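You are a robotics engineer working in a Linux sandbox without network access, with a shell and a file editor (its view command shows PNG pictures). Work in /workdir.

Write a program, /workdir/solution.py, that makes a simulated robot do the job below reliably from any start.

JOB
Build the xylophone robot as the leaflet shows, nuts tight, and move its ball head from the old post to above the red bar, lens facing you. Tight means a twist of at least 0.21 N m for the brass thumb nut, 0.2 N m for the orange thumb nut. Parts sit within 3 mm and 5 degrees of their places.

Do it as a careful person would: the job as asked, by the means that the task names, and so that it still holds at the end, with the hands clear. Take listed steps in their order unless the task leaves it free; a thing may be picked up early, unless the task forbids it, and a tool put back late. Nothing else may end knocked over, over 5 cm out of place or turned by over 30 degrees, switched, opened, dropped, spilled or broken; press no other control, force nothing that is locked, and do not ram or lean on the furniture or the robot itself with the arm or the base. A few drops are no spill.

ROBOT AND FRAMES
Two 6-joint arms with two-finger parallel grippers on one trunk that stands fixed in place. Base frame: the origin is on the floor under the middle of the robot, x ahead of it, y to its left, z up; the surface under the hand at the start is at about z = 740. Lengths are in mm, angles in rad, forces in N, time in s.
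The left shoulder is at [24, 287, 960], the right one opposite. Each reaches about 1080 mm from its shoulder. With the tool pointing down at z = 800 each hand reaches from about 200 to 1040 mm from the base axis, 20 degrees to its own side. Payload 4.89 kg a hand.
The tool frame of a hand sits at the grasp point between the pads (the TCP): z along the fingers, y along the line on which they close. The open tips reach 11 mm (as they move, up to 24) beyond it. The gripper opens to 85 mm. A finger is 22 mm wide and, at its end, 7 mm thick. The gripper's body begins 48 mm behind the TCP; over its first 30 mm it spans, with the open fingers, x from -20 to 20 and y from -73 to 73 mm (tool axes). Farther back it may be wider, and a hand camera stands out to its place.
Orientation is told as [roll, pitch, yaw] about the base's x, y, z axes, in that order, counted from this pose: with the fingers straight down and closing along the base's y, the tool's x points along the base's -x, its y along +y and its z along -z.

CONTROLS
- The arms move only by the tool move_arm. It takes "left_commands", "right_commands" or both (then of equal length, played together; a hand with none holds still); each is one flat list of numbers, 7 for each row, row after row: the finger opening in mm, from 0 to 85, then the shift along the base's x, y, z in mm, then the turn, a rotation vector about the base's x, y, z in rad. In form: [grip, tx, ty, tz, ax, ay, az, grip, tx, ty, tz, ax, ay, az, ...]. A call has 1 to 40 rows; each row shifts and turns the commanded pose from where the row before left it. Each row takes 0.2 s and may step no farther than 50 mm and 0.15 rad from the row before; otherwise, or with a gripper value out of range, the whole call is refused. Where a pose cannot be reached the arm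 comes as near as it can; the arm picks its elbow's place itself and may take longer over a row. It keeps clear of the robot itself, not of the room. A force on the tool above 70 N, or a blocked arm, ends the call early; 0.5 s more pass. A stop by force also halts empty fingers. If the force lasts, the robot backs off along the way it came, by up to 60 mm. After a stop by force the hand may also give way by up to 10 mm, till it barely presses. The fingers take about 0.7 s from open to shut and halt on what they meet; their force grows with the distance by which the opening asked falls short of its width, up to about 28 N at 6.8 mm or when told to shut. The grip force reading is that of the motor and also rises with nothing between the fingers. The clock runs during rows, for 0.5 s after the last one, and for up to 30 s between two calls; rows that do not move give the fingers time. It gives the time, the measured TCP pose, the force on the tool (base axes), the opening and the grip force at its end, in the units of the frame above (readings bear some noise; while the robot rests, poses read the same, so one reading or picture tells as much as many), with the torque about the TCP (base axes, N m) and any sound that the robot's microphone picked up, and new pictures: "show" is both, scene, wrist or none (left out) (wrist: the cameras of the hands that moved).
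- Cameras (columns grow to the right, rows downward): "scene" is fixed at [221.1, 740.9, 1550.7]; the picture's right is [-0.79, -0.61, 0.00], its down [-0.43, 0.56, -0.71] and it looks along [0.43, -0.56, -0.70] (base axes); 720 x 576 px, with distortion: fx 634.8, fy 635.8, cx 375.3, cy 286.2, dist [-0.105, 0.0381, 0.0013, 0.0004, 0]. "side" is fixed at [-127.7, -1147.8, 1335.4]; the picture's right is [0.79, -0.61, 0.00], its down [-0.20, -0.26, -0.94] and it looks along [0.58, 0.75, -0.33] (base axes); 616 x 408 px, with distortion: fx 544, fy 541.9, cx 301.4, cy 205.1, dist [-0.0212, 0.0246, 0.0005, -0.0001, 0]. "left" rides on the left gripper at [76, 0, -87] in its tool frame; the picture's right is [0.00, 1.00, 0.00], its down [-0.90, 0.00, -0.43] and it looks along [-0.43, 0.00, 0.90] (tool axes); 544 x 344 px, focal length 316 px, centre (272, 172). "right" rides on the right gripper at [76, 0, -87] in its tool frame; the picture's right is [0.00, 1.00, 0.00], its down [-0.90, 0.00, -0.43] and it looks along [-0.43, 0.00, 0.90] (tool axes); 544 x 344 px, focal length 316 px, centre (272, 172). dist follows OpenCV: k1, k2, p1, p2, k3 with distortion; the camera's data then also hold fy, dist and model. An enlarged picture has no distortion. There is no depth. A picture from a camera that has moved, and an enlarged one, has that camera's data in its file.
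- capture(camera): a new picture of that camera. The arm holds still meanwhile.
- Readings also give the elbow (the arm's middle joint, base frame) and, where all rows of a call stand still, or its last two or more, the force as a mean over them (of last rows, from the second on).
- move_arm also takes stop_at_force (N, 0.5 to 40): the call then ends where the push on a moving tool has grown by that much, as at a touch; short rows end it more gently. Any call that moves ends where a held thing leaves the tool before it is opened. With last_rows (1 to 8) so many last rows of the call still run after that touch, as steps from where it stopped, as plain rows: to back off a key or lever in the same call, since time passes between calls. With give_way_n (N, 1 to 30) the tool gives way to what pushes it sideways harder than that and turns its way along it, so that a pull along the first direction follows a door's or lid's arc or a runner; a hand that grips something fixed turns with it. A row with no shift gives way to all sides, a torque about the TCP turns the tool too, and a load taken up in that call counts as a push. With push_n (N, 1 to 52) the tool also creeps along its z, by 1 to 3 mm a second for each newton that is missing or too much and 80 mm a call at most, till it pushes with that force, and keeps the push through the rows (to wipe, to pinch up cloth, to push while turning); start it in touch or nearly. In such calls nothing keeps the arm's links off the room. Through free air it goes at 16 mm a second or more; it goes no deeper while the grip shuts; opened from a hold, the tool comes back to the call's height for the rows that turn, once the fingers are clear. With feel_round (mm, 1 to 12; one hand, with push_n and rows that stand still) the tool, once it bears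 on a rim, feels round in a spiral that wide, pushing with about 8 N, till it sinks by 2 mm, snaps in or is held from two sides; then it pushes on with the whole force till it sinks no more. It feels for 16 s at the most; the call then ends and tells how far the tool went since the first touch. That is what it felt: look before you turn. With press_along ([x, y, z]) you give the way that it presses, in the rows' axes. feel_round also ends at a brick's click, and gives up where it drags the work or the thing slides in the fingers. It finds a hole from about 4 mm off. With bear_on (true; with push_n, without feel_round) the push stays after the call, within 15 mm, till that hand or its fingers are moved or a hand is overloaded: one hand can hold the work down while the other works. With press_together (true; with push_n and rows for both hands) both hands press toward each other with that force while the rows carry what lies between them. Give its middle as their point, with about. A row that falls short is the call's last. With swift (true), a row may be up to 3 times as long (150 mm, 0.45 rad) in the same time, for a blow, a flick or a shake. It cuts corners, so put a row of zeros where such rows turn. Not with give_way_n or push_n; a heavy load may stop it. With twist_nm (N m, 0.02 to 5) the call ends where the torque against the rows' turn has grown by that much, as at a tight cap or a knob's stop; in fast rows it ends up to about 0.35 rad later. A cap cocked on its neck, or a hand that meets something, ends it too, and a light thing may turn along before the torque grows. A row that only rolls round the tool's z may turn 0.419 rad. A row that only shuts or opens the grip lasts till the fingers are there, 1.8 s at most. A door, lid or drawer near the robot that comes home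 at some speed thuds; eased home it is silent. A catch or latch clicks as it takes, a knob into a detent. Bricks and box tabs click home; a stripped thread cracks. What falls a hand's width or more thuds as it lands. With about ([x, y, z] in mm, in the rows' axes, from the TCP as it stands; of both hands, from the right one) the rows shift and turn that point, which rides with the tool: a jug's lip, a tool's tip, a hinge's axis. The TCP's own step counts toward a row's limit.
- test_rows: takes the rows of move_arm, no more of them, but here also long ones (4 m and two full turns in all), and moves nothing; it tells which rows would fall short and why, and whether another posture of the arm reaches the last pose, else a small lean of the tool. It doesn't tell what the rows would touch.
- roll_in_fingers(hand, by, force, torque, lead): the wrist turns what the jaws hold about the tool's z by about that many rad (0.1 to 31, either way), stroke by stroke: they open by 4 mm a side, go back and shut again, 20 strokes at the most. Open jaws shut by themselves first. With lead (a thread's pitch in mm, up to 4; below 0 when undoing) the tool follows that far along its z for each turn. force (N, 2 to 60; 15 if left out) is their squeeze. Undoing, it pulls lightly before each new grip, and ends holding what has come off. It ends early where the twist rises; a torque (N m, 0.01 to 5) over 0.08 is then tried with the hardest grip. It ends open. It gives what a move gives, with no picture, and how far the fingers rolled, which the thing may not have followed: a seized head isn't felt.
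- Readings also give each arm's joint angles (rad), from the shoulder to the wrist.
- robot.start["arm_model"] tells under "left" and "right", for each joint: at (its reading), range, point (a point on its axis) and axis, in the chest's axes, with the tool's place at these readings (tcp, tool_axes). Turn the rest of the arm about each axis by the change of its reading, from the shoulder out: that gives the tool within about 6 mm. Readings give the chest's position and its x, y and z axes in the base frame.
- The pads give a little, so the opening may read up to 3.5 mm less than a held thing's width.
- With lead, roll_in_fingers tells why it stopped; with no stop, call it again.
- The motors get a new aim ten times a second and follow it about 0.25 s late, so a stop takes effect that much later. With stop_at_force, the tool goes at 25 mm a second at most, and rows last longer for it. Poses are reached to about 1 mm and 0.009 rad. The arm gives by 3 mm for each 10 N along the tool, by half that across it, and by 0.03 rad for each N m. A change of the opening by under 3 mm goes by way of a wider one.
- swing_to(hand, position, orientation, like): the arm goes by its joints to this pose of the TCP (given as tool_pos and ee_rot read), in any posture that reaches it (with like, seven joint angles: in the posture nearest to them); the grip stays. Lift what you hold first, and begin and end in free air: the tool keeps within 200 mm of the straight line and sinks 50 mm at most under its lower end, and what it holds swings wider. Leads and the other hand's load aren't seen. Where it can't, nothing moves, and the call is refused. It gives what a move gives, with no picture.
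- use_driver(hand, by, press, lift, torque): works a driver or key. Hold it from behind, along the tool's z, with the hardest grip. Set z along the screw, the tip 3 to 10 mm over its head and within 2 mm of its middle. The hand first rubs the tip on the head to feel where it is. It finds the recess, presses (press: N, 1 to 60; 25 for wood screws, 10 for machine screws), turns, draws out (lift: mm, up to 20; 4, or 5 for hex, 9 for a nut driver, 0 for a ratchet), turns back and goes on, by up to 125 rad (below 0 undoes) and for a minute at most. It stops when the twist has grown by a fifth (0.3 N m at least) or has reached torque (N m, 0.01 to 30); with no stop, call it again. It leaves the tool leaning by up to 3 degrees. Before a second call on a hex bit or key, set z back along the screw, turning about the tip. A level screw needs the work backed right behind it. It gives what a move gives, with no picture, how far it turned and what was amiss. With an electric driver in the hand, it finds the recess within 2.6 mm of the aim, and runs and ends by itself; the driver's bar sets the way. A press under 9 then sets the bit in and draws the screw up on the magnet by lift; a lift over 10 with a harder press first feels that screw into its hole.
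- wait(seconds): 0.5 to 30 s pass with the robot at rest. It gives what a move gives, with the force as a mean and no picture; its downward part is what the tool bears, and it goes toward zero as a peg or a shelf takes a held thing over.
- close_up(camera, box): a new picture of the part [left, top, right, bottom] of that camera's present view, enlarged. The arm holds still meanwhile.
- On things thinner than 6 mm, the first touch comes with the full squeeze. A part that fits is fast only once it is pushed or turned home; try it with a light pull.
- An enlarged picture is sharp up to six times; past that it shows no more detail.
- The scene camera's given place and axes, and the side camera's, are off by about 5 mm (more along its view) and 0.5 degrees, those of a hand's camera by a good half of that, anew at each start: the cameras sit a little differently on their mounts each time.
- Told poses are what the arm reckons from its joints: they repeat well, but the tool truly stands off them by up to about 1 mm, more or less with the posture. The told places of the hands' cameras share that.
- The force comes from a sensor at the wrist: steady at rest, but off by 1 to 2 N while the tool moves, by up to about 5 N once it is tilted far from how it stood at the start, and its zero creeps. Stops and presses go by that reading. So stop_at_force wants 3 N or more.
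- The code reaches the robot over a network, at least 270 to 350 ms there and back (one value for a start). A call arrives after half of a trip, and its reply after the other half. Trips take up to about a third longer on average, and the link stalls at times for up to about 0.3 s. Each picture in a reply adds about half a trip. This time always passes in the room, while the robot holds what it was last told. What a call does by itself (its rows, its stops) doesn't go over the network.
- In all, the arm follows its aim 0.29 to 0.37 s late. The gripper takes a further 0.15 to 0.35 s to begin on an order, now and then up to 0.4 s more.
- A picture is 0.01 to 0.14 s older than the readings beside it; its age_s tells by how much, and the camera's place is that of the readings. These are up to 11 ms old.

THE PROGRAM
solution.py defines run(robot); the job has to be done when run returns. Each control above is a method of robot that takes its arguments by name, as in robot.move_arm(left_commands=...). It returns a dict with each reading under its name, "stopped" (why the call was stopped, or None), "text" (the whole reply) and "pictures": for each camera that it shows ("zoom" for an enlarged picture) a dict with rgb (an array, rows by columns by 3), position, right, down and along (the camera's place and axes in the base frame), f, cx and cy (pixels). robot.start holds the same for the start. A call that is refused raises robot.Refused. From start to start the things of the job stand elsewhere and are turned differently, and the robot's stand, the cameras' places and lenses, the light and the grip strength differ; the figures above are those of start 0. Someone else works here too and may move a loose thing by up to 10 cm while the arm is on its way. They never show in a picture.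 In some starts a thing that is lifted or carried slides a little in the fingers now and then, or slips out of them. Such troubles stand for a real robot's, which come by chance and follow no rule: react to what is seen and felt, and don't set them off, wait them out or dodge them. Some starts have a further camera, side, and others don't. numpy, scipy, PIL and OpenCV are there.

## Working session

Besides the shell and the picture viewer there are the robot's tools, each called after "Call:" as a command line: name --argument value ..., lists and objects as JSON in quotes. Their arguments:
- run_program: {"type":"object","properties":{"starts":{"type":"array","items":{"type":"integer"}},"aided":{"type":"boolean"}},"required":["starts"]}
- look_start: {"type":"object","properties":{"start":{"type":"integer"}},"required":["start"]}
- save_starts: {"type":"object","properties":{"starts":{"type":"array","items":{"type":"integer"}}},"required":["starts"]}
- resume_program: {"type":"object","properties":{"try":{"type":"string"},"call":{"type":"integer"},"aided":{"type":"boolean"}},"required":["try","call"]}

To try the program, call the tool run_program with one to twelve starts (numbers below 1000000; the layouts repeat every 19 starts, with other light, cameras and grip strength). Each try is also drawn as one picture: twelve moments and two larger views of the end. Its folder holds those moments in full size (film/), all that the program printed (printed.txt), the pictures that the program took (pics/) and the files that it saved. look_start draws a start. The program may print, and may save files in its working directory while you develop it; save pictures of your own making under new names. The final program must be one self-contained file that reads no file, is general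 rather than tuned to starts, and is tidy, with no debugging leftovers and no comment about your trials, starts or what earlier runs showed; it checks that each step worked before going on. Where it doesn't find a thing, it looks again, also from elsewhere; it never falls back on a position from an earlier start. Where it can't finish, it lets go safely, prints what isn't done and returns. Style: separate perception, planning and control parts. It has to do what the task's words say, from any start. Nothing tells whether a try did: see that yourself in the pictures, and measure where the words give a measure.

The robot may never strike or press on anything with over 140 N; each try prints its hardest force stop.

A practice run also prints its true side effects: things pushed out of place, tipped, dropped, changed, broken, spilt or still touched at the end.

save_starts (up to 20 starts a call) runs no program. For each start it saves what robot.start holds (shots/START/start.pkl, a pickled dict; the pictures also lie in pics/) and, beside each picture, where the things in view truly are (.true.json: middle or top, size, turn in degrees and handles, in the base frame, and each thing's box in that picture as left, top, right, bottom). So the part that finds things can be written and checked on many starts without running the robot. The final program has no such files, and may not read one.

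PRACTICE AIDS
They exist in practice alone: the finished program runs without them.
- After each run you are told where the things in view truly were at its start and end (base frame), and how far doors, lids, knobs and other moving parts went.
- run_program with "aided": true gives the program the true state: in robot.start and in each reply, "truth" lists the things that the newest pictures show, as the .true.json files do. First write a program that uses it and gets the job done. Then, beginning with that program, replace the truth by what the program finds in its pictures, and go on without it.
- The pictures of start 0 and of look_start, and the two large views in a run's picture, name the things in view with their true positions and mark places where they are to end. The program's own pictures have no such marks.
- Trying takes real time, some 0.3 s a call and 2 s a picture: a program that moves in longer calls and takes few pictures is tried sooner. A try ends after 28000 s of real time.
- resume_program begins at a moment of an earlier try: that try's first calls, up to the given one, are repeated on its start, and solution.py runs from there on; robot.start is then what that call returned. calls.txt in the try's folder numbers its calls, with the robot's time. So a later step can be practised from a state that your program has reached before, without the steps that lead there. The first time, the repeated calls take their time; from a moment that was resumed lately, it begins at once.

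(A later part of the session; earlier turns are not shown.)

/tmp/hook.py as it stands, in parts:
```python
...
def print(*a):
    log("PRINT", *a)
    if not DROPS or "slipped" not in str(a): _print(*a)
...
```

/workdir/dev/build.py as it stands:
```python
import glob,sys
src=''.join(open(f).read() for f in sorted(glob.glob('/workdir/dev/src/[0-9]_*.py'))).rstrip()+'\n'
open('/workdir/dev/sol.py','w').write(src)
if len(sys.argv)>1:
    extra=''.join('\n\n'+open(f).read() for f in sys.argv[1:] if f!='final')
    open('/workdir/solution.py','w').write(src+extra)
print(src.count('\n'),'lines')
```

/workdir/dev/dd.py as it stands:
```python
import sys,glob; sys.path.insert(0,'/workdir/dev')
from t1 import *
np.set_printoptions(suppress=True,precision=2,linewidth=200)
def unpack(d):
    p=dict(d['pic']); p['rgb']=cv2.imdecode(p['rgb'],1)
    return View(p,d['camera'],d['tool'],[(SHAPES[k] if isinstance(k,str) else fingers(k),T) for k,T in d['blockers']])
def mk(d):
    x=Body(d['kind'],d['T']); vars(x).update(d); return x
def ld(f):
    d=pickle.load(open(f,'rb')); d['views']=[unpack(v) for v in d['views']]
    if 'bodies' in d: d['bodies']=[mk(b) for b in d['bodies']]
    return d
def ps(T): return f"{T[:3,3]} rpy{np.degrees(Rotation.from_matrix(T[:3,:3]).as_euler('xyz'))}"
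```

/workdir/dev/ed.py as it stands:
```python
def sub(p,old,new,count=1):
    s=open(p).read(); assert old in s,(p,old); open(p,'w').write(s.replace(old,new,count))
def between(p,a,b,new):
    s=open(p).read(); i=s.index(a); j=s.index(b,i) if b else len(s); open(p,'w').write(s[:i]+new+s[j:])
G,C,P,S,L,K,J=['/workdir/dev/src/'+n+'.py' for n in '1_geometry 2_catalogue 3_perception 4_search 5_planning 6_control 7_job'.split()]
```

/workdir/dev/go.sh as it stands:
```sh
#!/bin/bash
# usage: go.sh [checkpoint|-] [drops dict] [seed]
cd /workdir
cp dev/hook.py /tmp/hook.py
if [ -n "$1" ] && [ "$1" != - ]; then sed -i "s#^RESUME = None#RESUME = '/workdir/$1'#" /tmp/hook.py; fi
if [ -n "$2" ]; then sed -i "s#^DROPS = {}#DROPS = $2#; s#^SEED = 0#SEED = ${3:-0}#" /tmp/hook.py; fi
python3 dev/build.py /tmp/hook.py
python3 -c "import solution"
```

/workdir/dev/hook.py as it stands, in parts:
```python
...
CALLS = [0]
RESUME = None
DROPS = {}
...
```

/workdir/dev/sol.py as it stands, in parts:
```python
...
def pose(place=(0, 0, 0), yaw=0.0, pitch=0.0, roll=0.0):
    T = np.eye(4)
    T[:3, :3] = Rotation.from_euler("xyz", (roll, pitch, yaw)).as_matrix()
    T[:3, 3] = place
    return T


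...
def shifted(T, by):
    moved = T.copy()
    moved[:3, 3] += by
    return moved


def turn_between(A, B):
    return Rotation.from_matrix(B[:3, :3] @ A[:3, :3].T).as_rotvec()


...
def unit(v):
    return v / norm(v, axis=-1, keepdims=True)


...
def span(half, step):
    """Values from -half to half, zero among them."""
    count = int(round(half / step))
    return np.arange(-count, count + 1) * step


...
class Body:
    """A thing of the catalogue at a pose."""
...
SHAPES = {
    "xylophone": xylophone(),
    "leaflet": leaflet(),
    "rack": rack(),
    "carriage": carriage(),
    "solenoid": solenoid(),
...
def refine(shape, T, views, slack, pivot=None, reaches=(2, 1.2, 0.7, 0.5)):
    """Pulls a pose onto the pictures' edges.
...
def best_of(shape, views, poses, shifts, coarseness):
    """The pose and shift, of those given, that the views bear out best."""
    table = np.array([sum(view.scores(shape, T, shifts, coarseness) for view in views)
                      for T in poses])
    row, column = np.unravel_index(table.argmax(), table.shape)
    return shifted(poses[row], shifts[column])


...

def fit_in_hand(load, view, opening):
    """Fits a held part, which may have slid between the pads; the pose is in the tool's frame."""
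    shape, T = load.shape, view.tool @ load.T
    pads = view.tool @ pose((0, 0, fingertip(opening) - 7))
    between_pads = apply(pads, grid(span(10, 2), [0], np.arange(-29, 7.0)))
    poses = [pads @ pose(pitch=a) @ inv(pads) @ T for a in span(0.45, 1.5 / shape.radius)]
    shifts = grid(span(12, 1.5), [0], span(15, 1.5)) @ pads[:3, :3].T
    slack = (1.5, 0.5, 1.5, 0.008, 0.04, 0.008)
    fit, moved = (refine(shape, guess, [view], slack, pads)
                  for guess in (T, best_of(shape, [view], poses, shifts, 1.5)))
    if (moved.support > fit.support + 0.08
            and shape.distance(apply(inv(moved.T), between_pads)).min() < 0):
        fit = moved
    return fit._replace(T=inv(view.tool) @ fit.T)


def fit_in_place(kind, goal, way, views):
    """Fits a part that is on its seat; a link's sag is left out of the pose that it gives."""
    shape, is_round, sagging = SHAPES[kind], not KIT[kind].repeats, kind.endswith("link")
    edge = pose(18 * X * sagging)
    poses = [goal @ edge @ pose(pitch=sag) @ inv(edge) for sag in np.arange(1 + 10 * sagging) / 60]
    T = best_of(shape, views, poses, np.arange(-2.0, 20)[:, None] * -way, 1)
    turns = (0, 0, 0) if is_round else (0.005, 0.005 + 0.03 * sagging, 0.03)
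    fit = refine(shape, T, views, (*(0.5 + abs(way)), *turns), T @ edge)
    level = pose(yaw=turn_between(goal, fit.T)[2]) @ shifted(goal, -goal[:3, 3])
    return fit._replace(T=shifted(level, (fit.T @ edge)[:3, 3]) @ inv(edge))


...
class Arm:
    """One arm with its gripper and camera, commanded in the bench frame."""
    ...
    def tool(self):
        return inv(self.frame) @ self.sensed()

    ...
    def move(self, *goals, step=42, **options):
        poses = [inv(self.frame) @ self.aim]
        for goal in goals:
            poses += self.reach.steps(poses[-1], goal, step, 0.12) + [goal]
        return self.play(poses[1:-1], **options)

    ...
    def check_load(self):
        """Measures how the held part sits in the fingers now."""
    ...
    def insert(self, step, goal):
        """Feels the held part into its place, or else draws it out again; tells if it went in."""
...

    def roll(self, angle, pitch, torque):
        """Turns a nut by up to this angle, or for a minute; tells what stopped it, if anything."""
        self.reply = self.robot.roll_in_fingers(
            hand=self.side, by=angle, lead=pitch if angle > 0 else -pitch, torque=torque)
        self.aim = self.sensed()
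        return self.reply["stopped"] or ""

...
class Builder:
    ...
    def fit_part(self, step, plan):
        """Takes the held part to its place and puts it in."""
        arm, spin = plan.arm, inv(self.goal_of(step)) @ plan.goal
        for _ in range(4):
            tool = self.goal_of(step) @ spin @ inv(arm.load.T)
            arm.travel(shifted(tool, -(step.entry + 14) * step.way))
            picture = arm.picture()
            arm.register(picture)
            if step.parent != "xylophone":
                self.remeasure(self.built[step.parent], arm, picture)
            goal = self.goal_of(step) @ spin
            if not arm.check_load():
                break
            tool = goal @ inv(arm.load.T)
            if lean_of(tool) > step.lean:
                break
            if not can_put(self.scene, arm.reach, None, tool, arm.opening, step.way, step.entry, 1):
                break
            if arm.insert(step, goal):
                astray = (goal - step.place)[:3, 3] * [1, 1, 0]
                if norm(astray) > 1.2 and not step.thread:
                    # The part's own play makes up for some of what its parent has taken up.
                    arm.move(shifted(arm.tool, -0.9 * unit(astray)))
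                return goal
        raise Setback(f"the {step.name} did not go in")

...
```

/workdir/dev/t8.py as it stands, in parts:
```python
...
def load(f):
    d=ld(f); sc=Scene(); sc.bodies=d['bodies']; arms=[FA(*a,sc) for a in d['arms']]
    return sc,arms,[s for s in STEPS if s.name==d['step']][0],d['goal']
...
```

View /tmp/m.png

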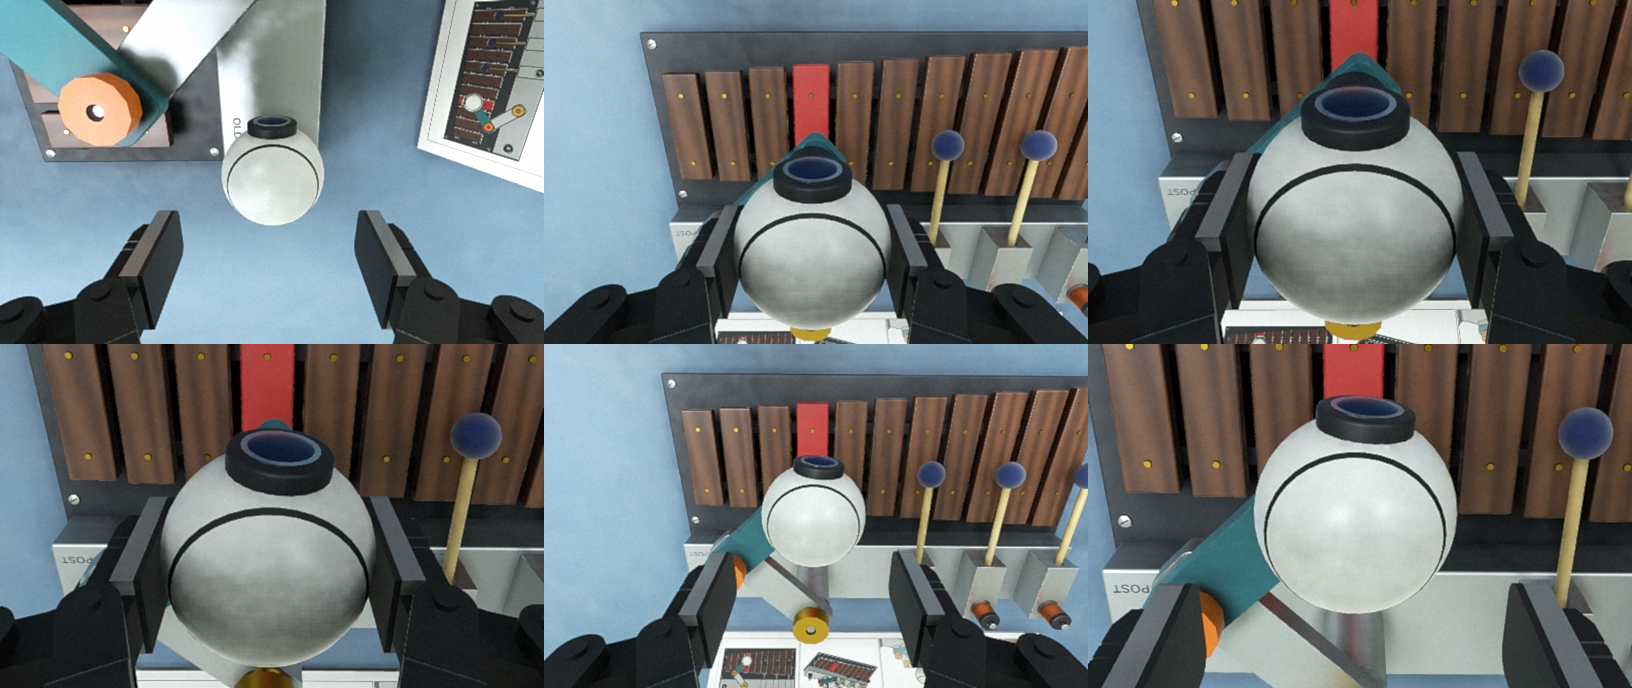

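```bash
cd /workdir; cat runs/042_start1018/pics/478_zoom.json | head -30; ls runs/042_start1018/pics | head -30 | tr '\n' ' '; cat > dev/t15.py <<'EOF'
import sys; sys.path.insert(0,'/workdir/dev')
from dd import *
shape=SHAPES['head']
def heading(T,views):
    T=best_of(shape,views,[T@pose(yaw=a) for a in span(0.36,0.02)],np.zeros((1,3)),0.5)
    return refine(shape,T,views,(0.2,0.2,0.2,0,0,0.05),T,(0.7,0.5))
for f in [g for a in sys.argv[1:] for g in sorted(glob.glob(a))]:
    d=pickle.load(open(f,'rb'))
    if d['kind']!='head': continue
    d=ld(f); v=d['views']; out=[]
    for err in (0,0.05,-0.11,0.25):
        T=d['T']@pose(yaw=err)
        if 'hand' in f:
            fit=fit_in_hand(Body('head',T),v[0],d['opening']); A=v[0].tool@fit.T; ref=v[0].tool@d['T']
        else:
            fit=fit_in_place('head',T,d['way'],v); A=fit.T; ref=d['T']
        t=time.time(); h=heading(A,v)
        out.append(f"{np.degrees(turn_between(ref,A)[2]):5.1f} {fit.support:.2f} > {np.degrees(turn_between(ref,h.T)[2]):5.1f} {h.support:.2f}")
    print(f[5:],' | '.join(out),f'{time.time()-t:.2f}s')
EOF
python3 dev/t15.py 'runs/040_start10*/d_03[2-9]*_hand.pkl' 'runs/040_start10*/d_03[2-9]*_place.pkl'
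```

```text
{"position": [541.8, -115.1, 986.7], "right": [-0.0067, 1.0, -0.0068], "down": [0.9028, 0.0089, 0.4299], "along": [0.4301, -0.0032, -0.9028], "f": 433.9, "cx": 273.2, "cy": 107.8, "age_s": 0.021}000_left.json 000_left.png 000_right.json 000_right.png 000_scene.json 000_scene.png 000_side.json 000_side.png 005_right.json 005_right.png 007_right.json 007_right.png 010_right.json 010_right.png 012_right.json 012_right.png 015_right.json 015_right.png 017_right.json 017_right.png 020_right.json 020_right.png 022_right.json 022_right.png 025_right.json 025_right.png 027_right.json 027_right.png 033_left.json 033_left.png 040_start1003/d_0327_hand.pkl  -0.0 0.94 >  -0.0 0.94 |   2.1 0.86 >   0.0 0.94 |  -6.5 0.81 >  -0.0 0.94 |  14.3 0.80 >  -0.1 0.94 0.05s
040_start1003/d_0332_hand.pkl  -0.0 0.94 >  -0.0 0.94 |   2.1 0.85 >   0.0 0.93 |  -6.5 0.80 >  -0.0 0.93 |  14.2 0.79 >  -0.1 0.93 0.05s
040_start1010/d_0330_hand.pkl  -0.1 0.94 >  -0.1 0.94 |   2.4 0.84 >  -0.2 0.93 |  -6.4 0.80 >  -0.1 0.93 |  14.4 0.79 >  -0.1 0.93 0.05s
040_start1010/d_0335_hand.pkl  -0.0 0.90 >  -0.0 0.91 |   2.3 0.81 >  -0.0 0.91 |  -6.4 0.78 >  -0.1 0.91 |  14.4 0.77 >  -0.1 0.91 0.05s
040_start1011/d_0356_hand.pkl  -0.0 0.92 >  -0.1 0.92 |   2.4 0.83 >  -0.0 0.91 |  -6.5 0.79 >  -0.1 0.92 |  14.3 0.76 >  -0.1 0.92 0.05s
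040_start1011/d_0361_hand.pkl  -0.1 0.90 >  -0.1 0.91 |   2.3 0.82 >  -0.0 0.90 |  -6.4 0.79 >  -0.1 0.91 |  14.4 0.77 >  -0.1 0.91 0.05s
040_start1012/d_0365_hand.pkl   0.1 0.94 >   0.1 0.94 |   2.2 0.85 >   0.2 0.94 |  -6.4 0.80 >   0.1 0.94 |  14.1 0.79 >   0.2 0.94 0.05s
040_start1012/d_0370_hand.pkl   0.0 0.94 >   0.0 0.94 |   2.2 0.85 >   0.1 0.95 |  -6.4 0.80 >   0.0 0.95 |  14.4 0.79 >   0.0 0.95 0.05s
040_start1013/d_0355_hand.pkl  -0.1 0.94 >  -0.1 0.94 |   2.3 0.84 >  -0.1 0.94 |  -6.4 0.81 >  -0.1 0.94 |  14.2 0.82 >  -0.1 0.94 0.05s
040_start1013/d_0360_hand.pkl  -0.0 0.95 >  -0.1 0.95 |   2.2 0.85 >  -0.0 0.95 |  -6.3 0.82 >  -0.1 0.95 |  14.2 0.83 >  -0.0 0.95 0.05s
040_start1014/d_0367_hand.pkl  -0.1 0.92 >  -0.2 0.92 |   2.3 0.81 >  -0.2 0.92 |  -6.4 0.80 >  -0.2 0.93 |  14.3 0.78 >  -0.2 0.93 0.04s
040_start1014/d_0372_hand.pkl  -0.0 0.91 >  -0.1 0.91 |   2.2 0.83 >  -0.0 0.91 |  -6.5 0.78 >  -0.0 0.91 |  14.2 0.76 >  -0.0 0.92 0.04s
040_start1022/d_0375_hand.pkl  -0.0 0.95 >  -0.0 0.95 |   2.2 0.87 >   0.0 0.95 |  -6.3 0.83 >  -0.0 0.95 |  14.3 0.81 >  -0.0 0.95 0.05s
040_start1022/d_0380_hand.pkl   0.0 0.92 >   0.0 0.92 |   2.2 0.86 >   0.0 0.94 |  -6.4 0.82 >   0.0 0.95 |  14.3 0.82 >  -0.0 0.95 0.05s
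040_start1041/d_0385_hand.pkl  -0.0 0.93 >  -0.1 0.92 |   2.1 0.85 >  -0.0 0.92 |  -6.5 0.81 >  -0.1 0.93 |  14.2 0.79 >  -0.1 0.93 0.05s
040_start1041/d_0390_hand.pkl  -0.1 0.92 >  -0.1 0.93 |   2.2 0.83 >  -0.0 0.93 |  -6.4 0.79 >  -0.1 0.93 |  14.2 0.79 >  -0.1 0.94 0.05s
040_start1003/d_0337_place.pkl   0.4 0.97 >   0.4 0.97 |   0.5 0.97 >   0.4 0.97 |  -6.4 0.88 >   0.4 0.97 |  15.4 0.87 >   0.4 0.97 0.05s
040_start1010/d_0340_place.pkl   0.0 0.98 >   0.0 0.98 |   0.2 0.98 >  -0.0 0.98 |  -6.7 0.88 >  -0.0 0.98 |  15.5 0.85 >  -0.0 0.97 0.05s
040_start1011/d_0366_place.pkl  -0.3 0.98 >  -0.4 0.98 |  -0.1 0.98 >  -0.4 0.98 |  -7.2 0.88 >  -0.3 0.98 |  15.2 0.86 >  -0.3 0.98 0.05s
040_start1012/d_0375_place.pkl  -0.2 0.98 >  -0.2 0.98 |  -0.1 0.97 >  -0.2 0.98 |  -5.4 0.87 >  -0.2 0.97 |  15.7 0.85 >  -0.3 0.98 0.03s
040_start1013/d_0365_place.pkl  -0.3 0.98 >  -0.4 0.98 |  -0.2 0.98 >  -0.3 0.98 |  -4.5 0.90 >  -0.3 0.98 |  14.6 0.85 >  -0.4 0.98 0.04s
040_start1014/d_0377_place.pkl  -0.3 0.98 >  -0.3 0.98 |  -0.2 0.98 >  -0.4 0.98 |  -5.7 0.87 >  -0.4 0.98 |  14.3 0.87 >  -0.4 0.98 0.03s
040_start1022/d_0385_place.pkl  -0.1 0.97 >  -0.2 0.97 |   0.0 0.97 >  -0.2 0.97 |  -6.2 0.88 >  -0.2 0.97 |  14.8 0.87 >  -0.2 0.97 0.03s
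040_start1041/d_0395_place.pkl  -0.3 0.97 >  -0.3 0.97 |  -0.1 0.97 >  -0.3 0.97 |  -4.7 0.89 >  -0.3 0.97 |  14.8 0.85 >  -0.3 0.97 0.03s
```

```bash
cd /workdir; cat > /tmp/e.py <<'EOF'
import sys; sys.path.insert(0,'/workdir/dev')
from ed import *
sub(S,'''def fit_in_hand(load''','''def fit_heading(kind, fit, views):
    """Searches for the ball head's turn on its own, as nothing but the lens tells it."""
    if kind != "head":
        return fit
    poses = [fit.T @ pose(yaw=yaw) for yaw in span(0.5, 0.02)]
    T = best_of(SHAPES[kind], views, poses, np.zeros((1, 3)), 0.5)
    found = refine(SHAPES[kind], T, views, (0.2, 0.2, 0.2, 0, 0, 0.05), T, (0.7, 0.5))
    return found if found.support > fit.support + 0.02 else fit


def fit_in_hand(load''')
sub(S,'''        fit = moved
    return fit._replace''','''        fit = moved
    fit = fit_heading(load.kind, fit, [view])
    return fit._replace''')
sub(S,'''    fit = refine(shape, T, views, (*(0.5 + abs(way)), *turns), T @ edge)
''','''    fit = fit_heading(kind, refine(shape, T, views, (*(0.5 + abs(way)), *turns), T @ edge), views)
''')
sub(K,'''    def roll(self, angle''','''    def true_up(self, step, goal):
        """Uses the seated part's play to make up for its parent's, and to turn the head straight."""
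        astray = (goal - step.place)[:3, 3] * [1, 1, 0]
        if norm(astray) > 1.2 and not step.thread:
            self.move(shifted(self.tool, -0.9 * unit(astray)))
        for _ in range(3):
            seated = self.tool @ self.load.T
            turn = turn_between(seated, goal)[2]
            if step.kind != "head" or abs(turn) < 0.02:
                return
            self.move(seated @ pose(yaw=turn) @ inv(self.load.T))
            self.check_load()

    def roll(self, angle''')
sub(K,'''        """Uses the seated part's play to make up for its parent's, and to turn the head straight."""''','''        """Uses the seated part's play to offset its parent's, and to turn the head straight."""''')
between(J,'                astray = (goal','                return goal','''                arm.true_up(step, goal)
''')
EOF
python3 /tmp/e.py; python3 dev/build.py; awk 'length>100' dev/src/*.py;  python3 dev/t15.py 'runs/040_start101[0-2]*/d_03[2-9]*_hand.pkl' 'runs/040_start101[0-2]/d_03[2-9]*_place.pkl'; ls runs/040_start101[0-4]/ck_3*; grep -n "STEP head" runs/040_start10*/log.txt
```

```text
2067 lines
040_start1010/d_0330_hand.pkl  -0.1 0.94 >  -0.1 0.94 |  -0.2 0.93 >  -0.1 0.93 |  -0.1 0.93 >  -0.1 0.94 |  -0.1 0.93 >  -0.1 0.94 0.05s
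040_start1010/d_0335_hand.pkl  -0.0 0.90 >  -0.0 0.91 |  -0.0 0.91 >  -0.0 0.91 |  -0.1 0.91 >  -0.0 0.91 |  -0.1 0.91 >  -0.0 0.91 0.04s
040_start1011/d_0356_hand.pkl  -0.0 0.92 >  -0.1 0.92 |  -0.0 0.91 >  -0.0 0.92 |  -0.1 0.92 >  -0.1 0.92 |  -0.1 0.92 >  -0.1 0.92 0.03s
040_start1011/d_0361_hand.pkl  -0.1 0.90 >  -0.1 0.91 |  -0.0 0.90 >  -0.1 0.91 |  -0.1 0.91 >  -0.1 0.92 |  -0.1 0.91 >  -0.1 0.91 0.04s
040_start1012/d_0365_hand.pkl   0.1 0.94 >   0.1 0.94 |   0.2 0.94 >   0.2 0.94 |   0.1 0.94 >   0.1 0.94 |   0.2 0.94 >   0.2 0.94 0.03s
040_start1012/d_0370_hand.pkl   0.0 0.94 >   0.0 0.94 |   0.1 0.95 >   0.0 0.95 |   0.0 0.95 >   0.0 0.94 |   0.0 0.95 >   0.0 0.94 0.03s
040_start1010/d_0340_place.pkl   0.0 0.98 >   0.0 0.98 |   0.2 0.98 >  -0.0 0.98 |   0.0 0.97 >   0.0 0.98 |   0.1 0.98 >   0.0 0.97 0.03s
040_start1011/d_0366_place.pkl  -0.3 0.98 >  -0.4 0.98 |  -0.1 0.98 >  -0.4 0.98 |  -0.3 0.98 >  -0.4 0.98 |  -0.3 0.98 >  -0.3 0.98 0.03s
040_start1012/d_0375_place.pkl  -0.2 0.98 >  -0.2 0.98 |  -0.1 0.97 >  -0.2 0.98 |  -0.2 0.97 >  -0.2 0.97 |  -0.3 0.98 >  -0.3 0.97 0.03s
runs/040_start1010/ck_321.pkl
runs/040_start1011/ck_324.pkl
runs/040_start1011/ck_347.pkl
runs/040_start1012/ck_312.pkl
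runs/040_start1012/ck_333.pkl
runs/040_start1012/ck_356.pkl
runs/040_start1013/ck_323.pkl
runs/040_start1013/ck_346.pkl
runs/040_start1014/ck_311.pkl
runs/040_start1014/ck_338.pkl
runs/040_start1014/ck_358.pkl
runs/040_start1003/log.txt:194:[317] STEP head cpu 67 t 968.0
runs/040_start1010/log.txt:198:[321] STEP head cpu 72 t 958.7
runs/040_start1011/log.txt:213:[347] STEP head cpu 99 t 1013.0
runs/040_start1012/log.txt:212:[356] STEP head cpu 76 t 1008.6
runs/040_start1013/log.txt:207:[346] STEP head cpu 71 t 1035.3
runs/040_start1014/log.txt:214:[358] STEP head cpu 86 t 1016.8
runs/040_start1022/log.txt:213:[365] STEP head cpu 126 t 1096.7
runs/040_start1041/log.txt:223:[376] STEP head cpu 99 t 1130.6
```

```bash
cd /workdir; cp dev/hook.py /tmp/hook.py; sed -i "s#^RESUME = None#RESUME = '/workdir/runs/040_start1010/ck_321.pkl'#" /tmp/hook.py; cat >> /tmp/hook.py <<'EOF'
N = [0]
_ins, _tu = Arm.insert, Arm.true_up
def ins(a, st, goal):
    N[0] += 1
    if N[0] <= 2: a.load.T = a.load.T @ pose(yaw=0.105 if N[0] == 1 else -0.105)
    return _ins(a, st, goal)
Arm.insert = ins
Arm.true_up = lambda a, st, goal: None if N[0] == 1 else _tu(a, st, goal)
EOF
python3 dev/build.py /tmp/hook.py; python3 -c "import solution"
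```

```text
2067 lines
```

Call:
resume_program --try "040_start1010" --call 321

```text
start 1010: the program ran to its end; ended at 1072 s after 61 calls; force stops 0; side effects: none; picture: runs/043_start1010/film.png
truly, at the start (base frame, mm): neck column middle [943.0, -437.0, 767.0], turned 147.0 degrees; lower neck link middle [399.0, -143.0, 758.0], turned -57.0 degrees; upper neck link middle [669.0, -522.0, 758.0], turned -83.0 degrees; head collar middle [815.0, -183.0, 746.0], turned 88.0 degrees; ball head middle [740.0, -221.0, 832.0], turned 180.0 degrees; striker carriage middle [601.0, 410.0, 755.0], turned 136.0 degrees; striker solenoid middle [812.0, -46.0, 760.0], turned -76.0 degrees; striker mallet middle [576.0, 191.0, 757.0], turned -99.0 degrees; striker carriage middle [686.0, 436.0, 755.0], turned -160.0 degrees; striker solenoid middle [839.0, 401.0, 760.0], turned 141.0 degrees; striker mallet middle [586.0, 252.0, 757.0], turned -99.0 degrees; striker carriage middle [872.0, 265.0, 755.0], turned 129.0 degrees; striker solenoid middle [724.0, 263.0, 760.0], turned -105.0 degrees; striker mallet middle [597.0, 313.0, 757.0], turned -99.0 degrees; brass thumb nut middle [578.0, -530.0, 747.0], turned 37.0 degrees; orange thumb nut middle [846.0, -336.0, 747.0], turned -77.0 degrees
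truly, at the end (base frame, mm): neck column middle [736.0, -116.0, 807.0], turned 162.0 degrees; lower neck link middle [706.0, -146.0, 853.0], turned -135.0 degrees; upper neck link middle [646.0, -146.0, 865.0], turned 134.0 degrees; head collar middle [616.0, -115.0, 865.0], turned 29.0 degrees; ball head middle [615.0, -115.0, 897.0], turned -90.0 degrees; striker carriage middle [739.0, 49.0, 795.0], turned -90.0 degrees; striker solenoid middle [755.0, 49.0, 815.0], turned -67.0 degrees; striker mallet middle [676.0, 50.0, 801.0], turned -91.0 degrees; striker carriage middle [739.0, -17.0, 795.0], turned -90.0 degrees; striker solenoid middle [756.0, 115.0, 815.0], turned 137.0 degrees; striker mallet middle [676.0, -16.0, 801.0], turned -90.0 degrees; striker carriage middle [739.0, 115.0, 795.0], turned -90.0 degrees; striker solenoid middle [756.0, -17.0, 815.0], turned -116.0 degrees; striker mallet middle [676.0, 115.0, 801.0], turned -91.0 degrees; brass thumb nut middle [736.0, -116.0, 854.0], turned 19.0 degrees; orange thumb nut middle [676.0, -176.0, 866.0], turned -65.0 degrees
the head is not fast in its place
the xylophone robot is built
```

```bash
cd /workdir; cut -c1-200 runs/043_start1010/log.txt
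```

```text
[321] STEP head cpu 1 t 960.0
[323]  take right head [   4.64 -106.54   66.  ] rpy[ 0.    0.   90.05] sure 0.85 cost 2.5 w 56 open 70 lean 0.00
[325]    move_arm right {'stop_at_force': 5} t 971.0 pos [741.1, -222.1, 835.7] F [-0.4, 0.6, -1.0] w 69.8 stop: None heard: None
[327]   held [ 0.17  0.   29.96] rpy[179.77  -0.    -0.14] w 55.4
[329]    remeasure upper link [-0.46 -0.48  0.  ] rpy[ 0.    0.   -0.83]
[330]    fit_in_hand head sup 0.93 seen 475 d [-0.27  0.07  0.05] [ 0.11 -0.04 -0.06]
[330]  insert goal [-118.46    0.87  130.1 ] rpy[  0.   0. 180.] base [ 618.11 -114.95  869.99]
[332]    move_arm right {'stop_at_force': 4} t 984.6 pos [617.1, -114.9, 900.9] F [-0.3, 0.0, 1.3] w 55.4 stop: stopped in row 5 (right hand): the force on the tool changed by as much as was asked; th
[333]    move_arm right {'push_n': 9, 'give_way_n': 1.5} t 987.1 pos [617.0, -114.9, 900.8] F [0.8, -0.1, 6.9] w 55.4 stop: None heard: None
[335]    fit_in_hand head sup 0.93 seen 477 d [-0.06 -0.05 -0.09] [ 0.03 -0.23  6.05]
[335]   inserted True off [-0.08  0.17  1.06] rpy[ 0.04 -0.01 -5.93] F [-1.7  0.3  3.3]
[339]    fit_in_place head sup 0.98 seen 544 d [0.15 0.23 1.1 ] rpy[ 0.    0.   -5.91]
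[343]    fit_in_place head sup 0.97 seen 1034 d [0.31 0.2  1.52] rpy[ 0.    0.   -5.53]
[347]    fit_in_place head sup 0.98 seen 1579 d [0.5  0.17 1.59] rpy[ 0.    0.   -5.97]
[347] PRINT the head is not fast in its place
[347]    plan regrasp right cost 8.6 lean 0.00 -> [-288.75   -0.      0.  ] rpy[  0.   0. 180.] cpu 2
[349]    plan regrasp right cost 8.2 lean 0.00 -> [-288.75   -0.      0.  ] rpy[  0.   0. 180.] cpu 2
[349]  take right head [-118.73    0.47  130.91] rpy[ -0.07   0.09 174.08] sure 0.82 cost 2.0 w 56 open 70 lean 0.00
[351]    move_arm right {'stop_at_force': 5} t 1015.6 pos [617.3, -116.4, 900.5] F [-0.7, 0.5, 0.2] w 69.8 stop: None heard: None
[353]   held [ 0.03  0.   29.83] rpy[179.93  -0.26   0.06] w 55.4
[353]  set_down [-288.75   -0.      0.  ] rpy[  0.   0. 180.]
[355]    fit_in_hand head sup 0.95 seen 480 d [0.16 0.05 0.23] [-0.05 -0.09 -0.13]
[357]    move_arm right {'stop_at_force': 3} t 1027.1 pos [448.0, -115.7, 770.1] F [-1.1, 0.0, 0.4] w 55.4 stop: stopped in row 7 (right hand): the force on the tool changed by as much as was asked; t
[361]  take right head [-288.42    0.87    0.  ] rpy[   0.      0.   -179.39] sure 0.87 cost 2.2 w 56 open 70 lean 0.00
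[363]    move_arm right {'stop_at_force': 5} t 1039.6 pos [448.1, -114.7, 769.5] F [-1.1, -0.1, 0.2] w 69.8 stop: None heard: None
[365]   held [ 0.57 -0.   29.9 ] rpy[179.83  -0.29   0.12] w 55.4
[367]    remeasure upper link [-0.56 -0.28  0.  ] rpy[ 0.    0.   -0.93]
[368]    fit_in_hand head sup 0.93 seen 478 d [-0.29 -0.02 -0.01] [ 0.28 -0.03 -0.04]
[368]  insert goal [-118.42    0.77  130.1 ] rpy[  0.   0. 180.] base [ 618.36 -115.    869.91]
[370]    move_arm right {'stop_at_force': 4} t 1051.3 pos [617.6, -115.3, 910.6] F [-0.5, -0.5, -2.9] w 55.4 stop: stopped in row 4 (right hand): the force on the tool changed by as much as was asked;
[371]    move_arm right {'push_n': 9, 'give_way_n': 1.5} t 1053.9 pos [617.5, -115.1, 900.8] F [-1.6, -0.1, 5.5] w 55.4 stop: None heard: None
[372]    move_arm right {'push_n': 9, 'give_way_n': 1.5} t 1056.5 pos [617.5, -115.0, 900.8] F [0.2, -0.6, 6.3] w 55.4 stop: None heard: None
[374]    fit_in_hand head sup 0.91 seen 476 d [ 0.13 -0.03 -0.06] [ 0.1   0.29 -5.99]
[374]   inserted True off [-0.02 -0.04  1.15] rpy[-0.21  0.28  5.72] F [ 1.8 -0.8  2.3]
[377]    fit_in_hand head sup 0.90 seen 478 d [-0.09 -0.02 -0.01] [ 0.03 -0.16 -0.  ]
[381]    fit_in_place head sup 0.98 seen 544 d [0.45 0.03 0.92] rpy[0.   0.   0.13]
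[382] PRINT the xylophone robot is built
[382] END cpu 14
```

```bash
cd /workdir; rm -rf dev/src_v8; cp -r dev/src dev/src_v8; dev/go.sh -; df -h /workdir | tail -1; du -sh runs
```

```text
2067 lines
/dev/vda        252G  6.2G   76G   8% /
4.6G	runs
```

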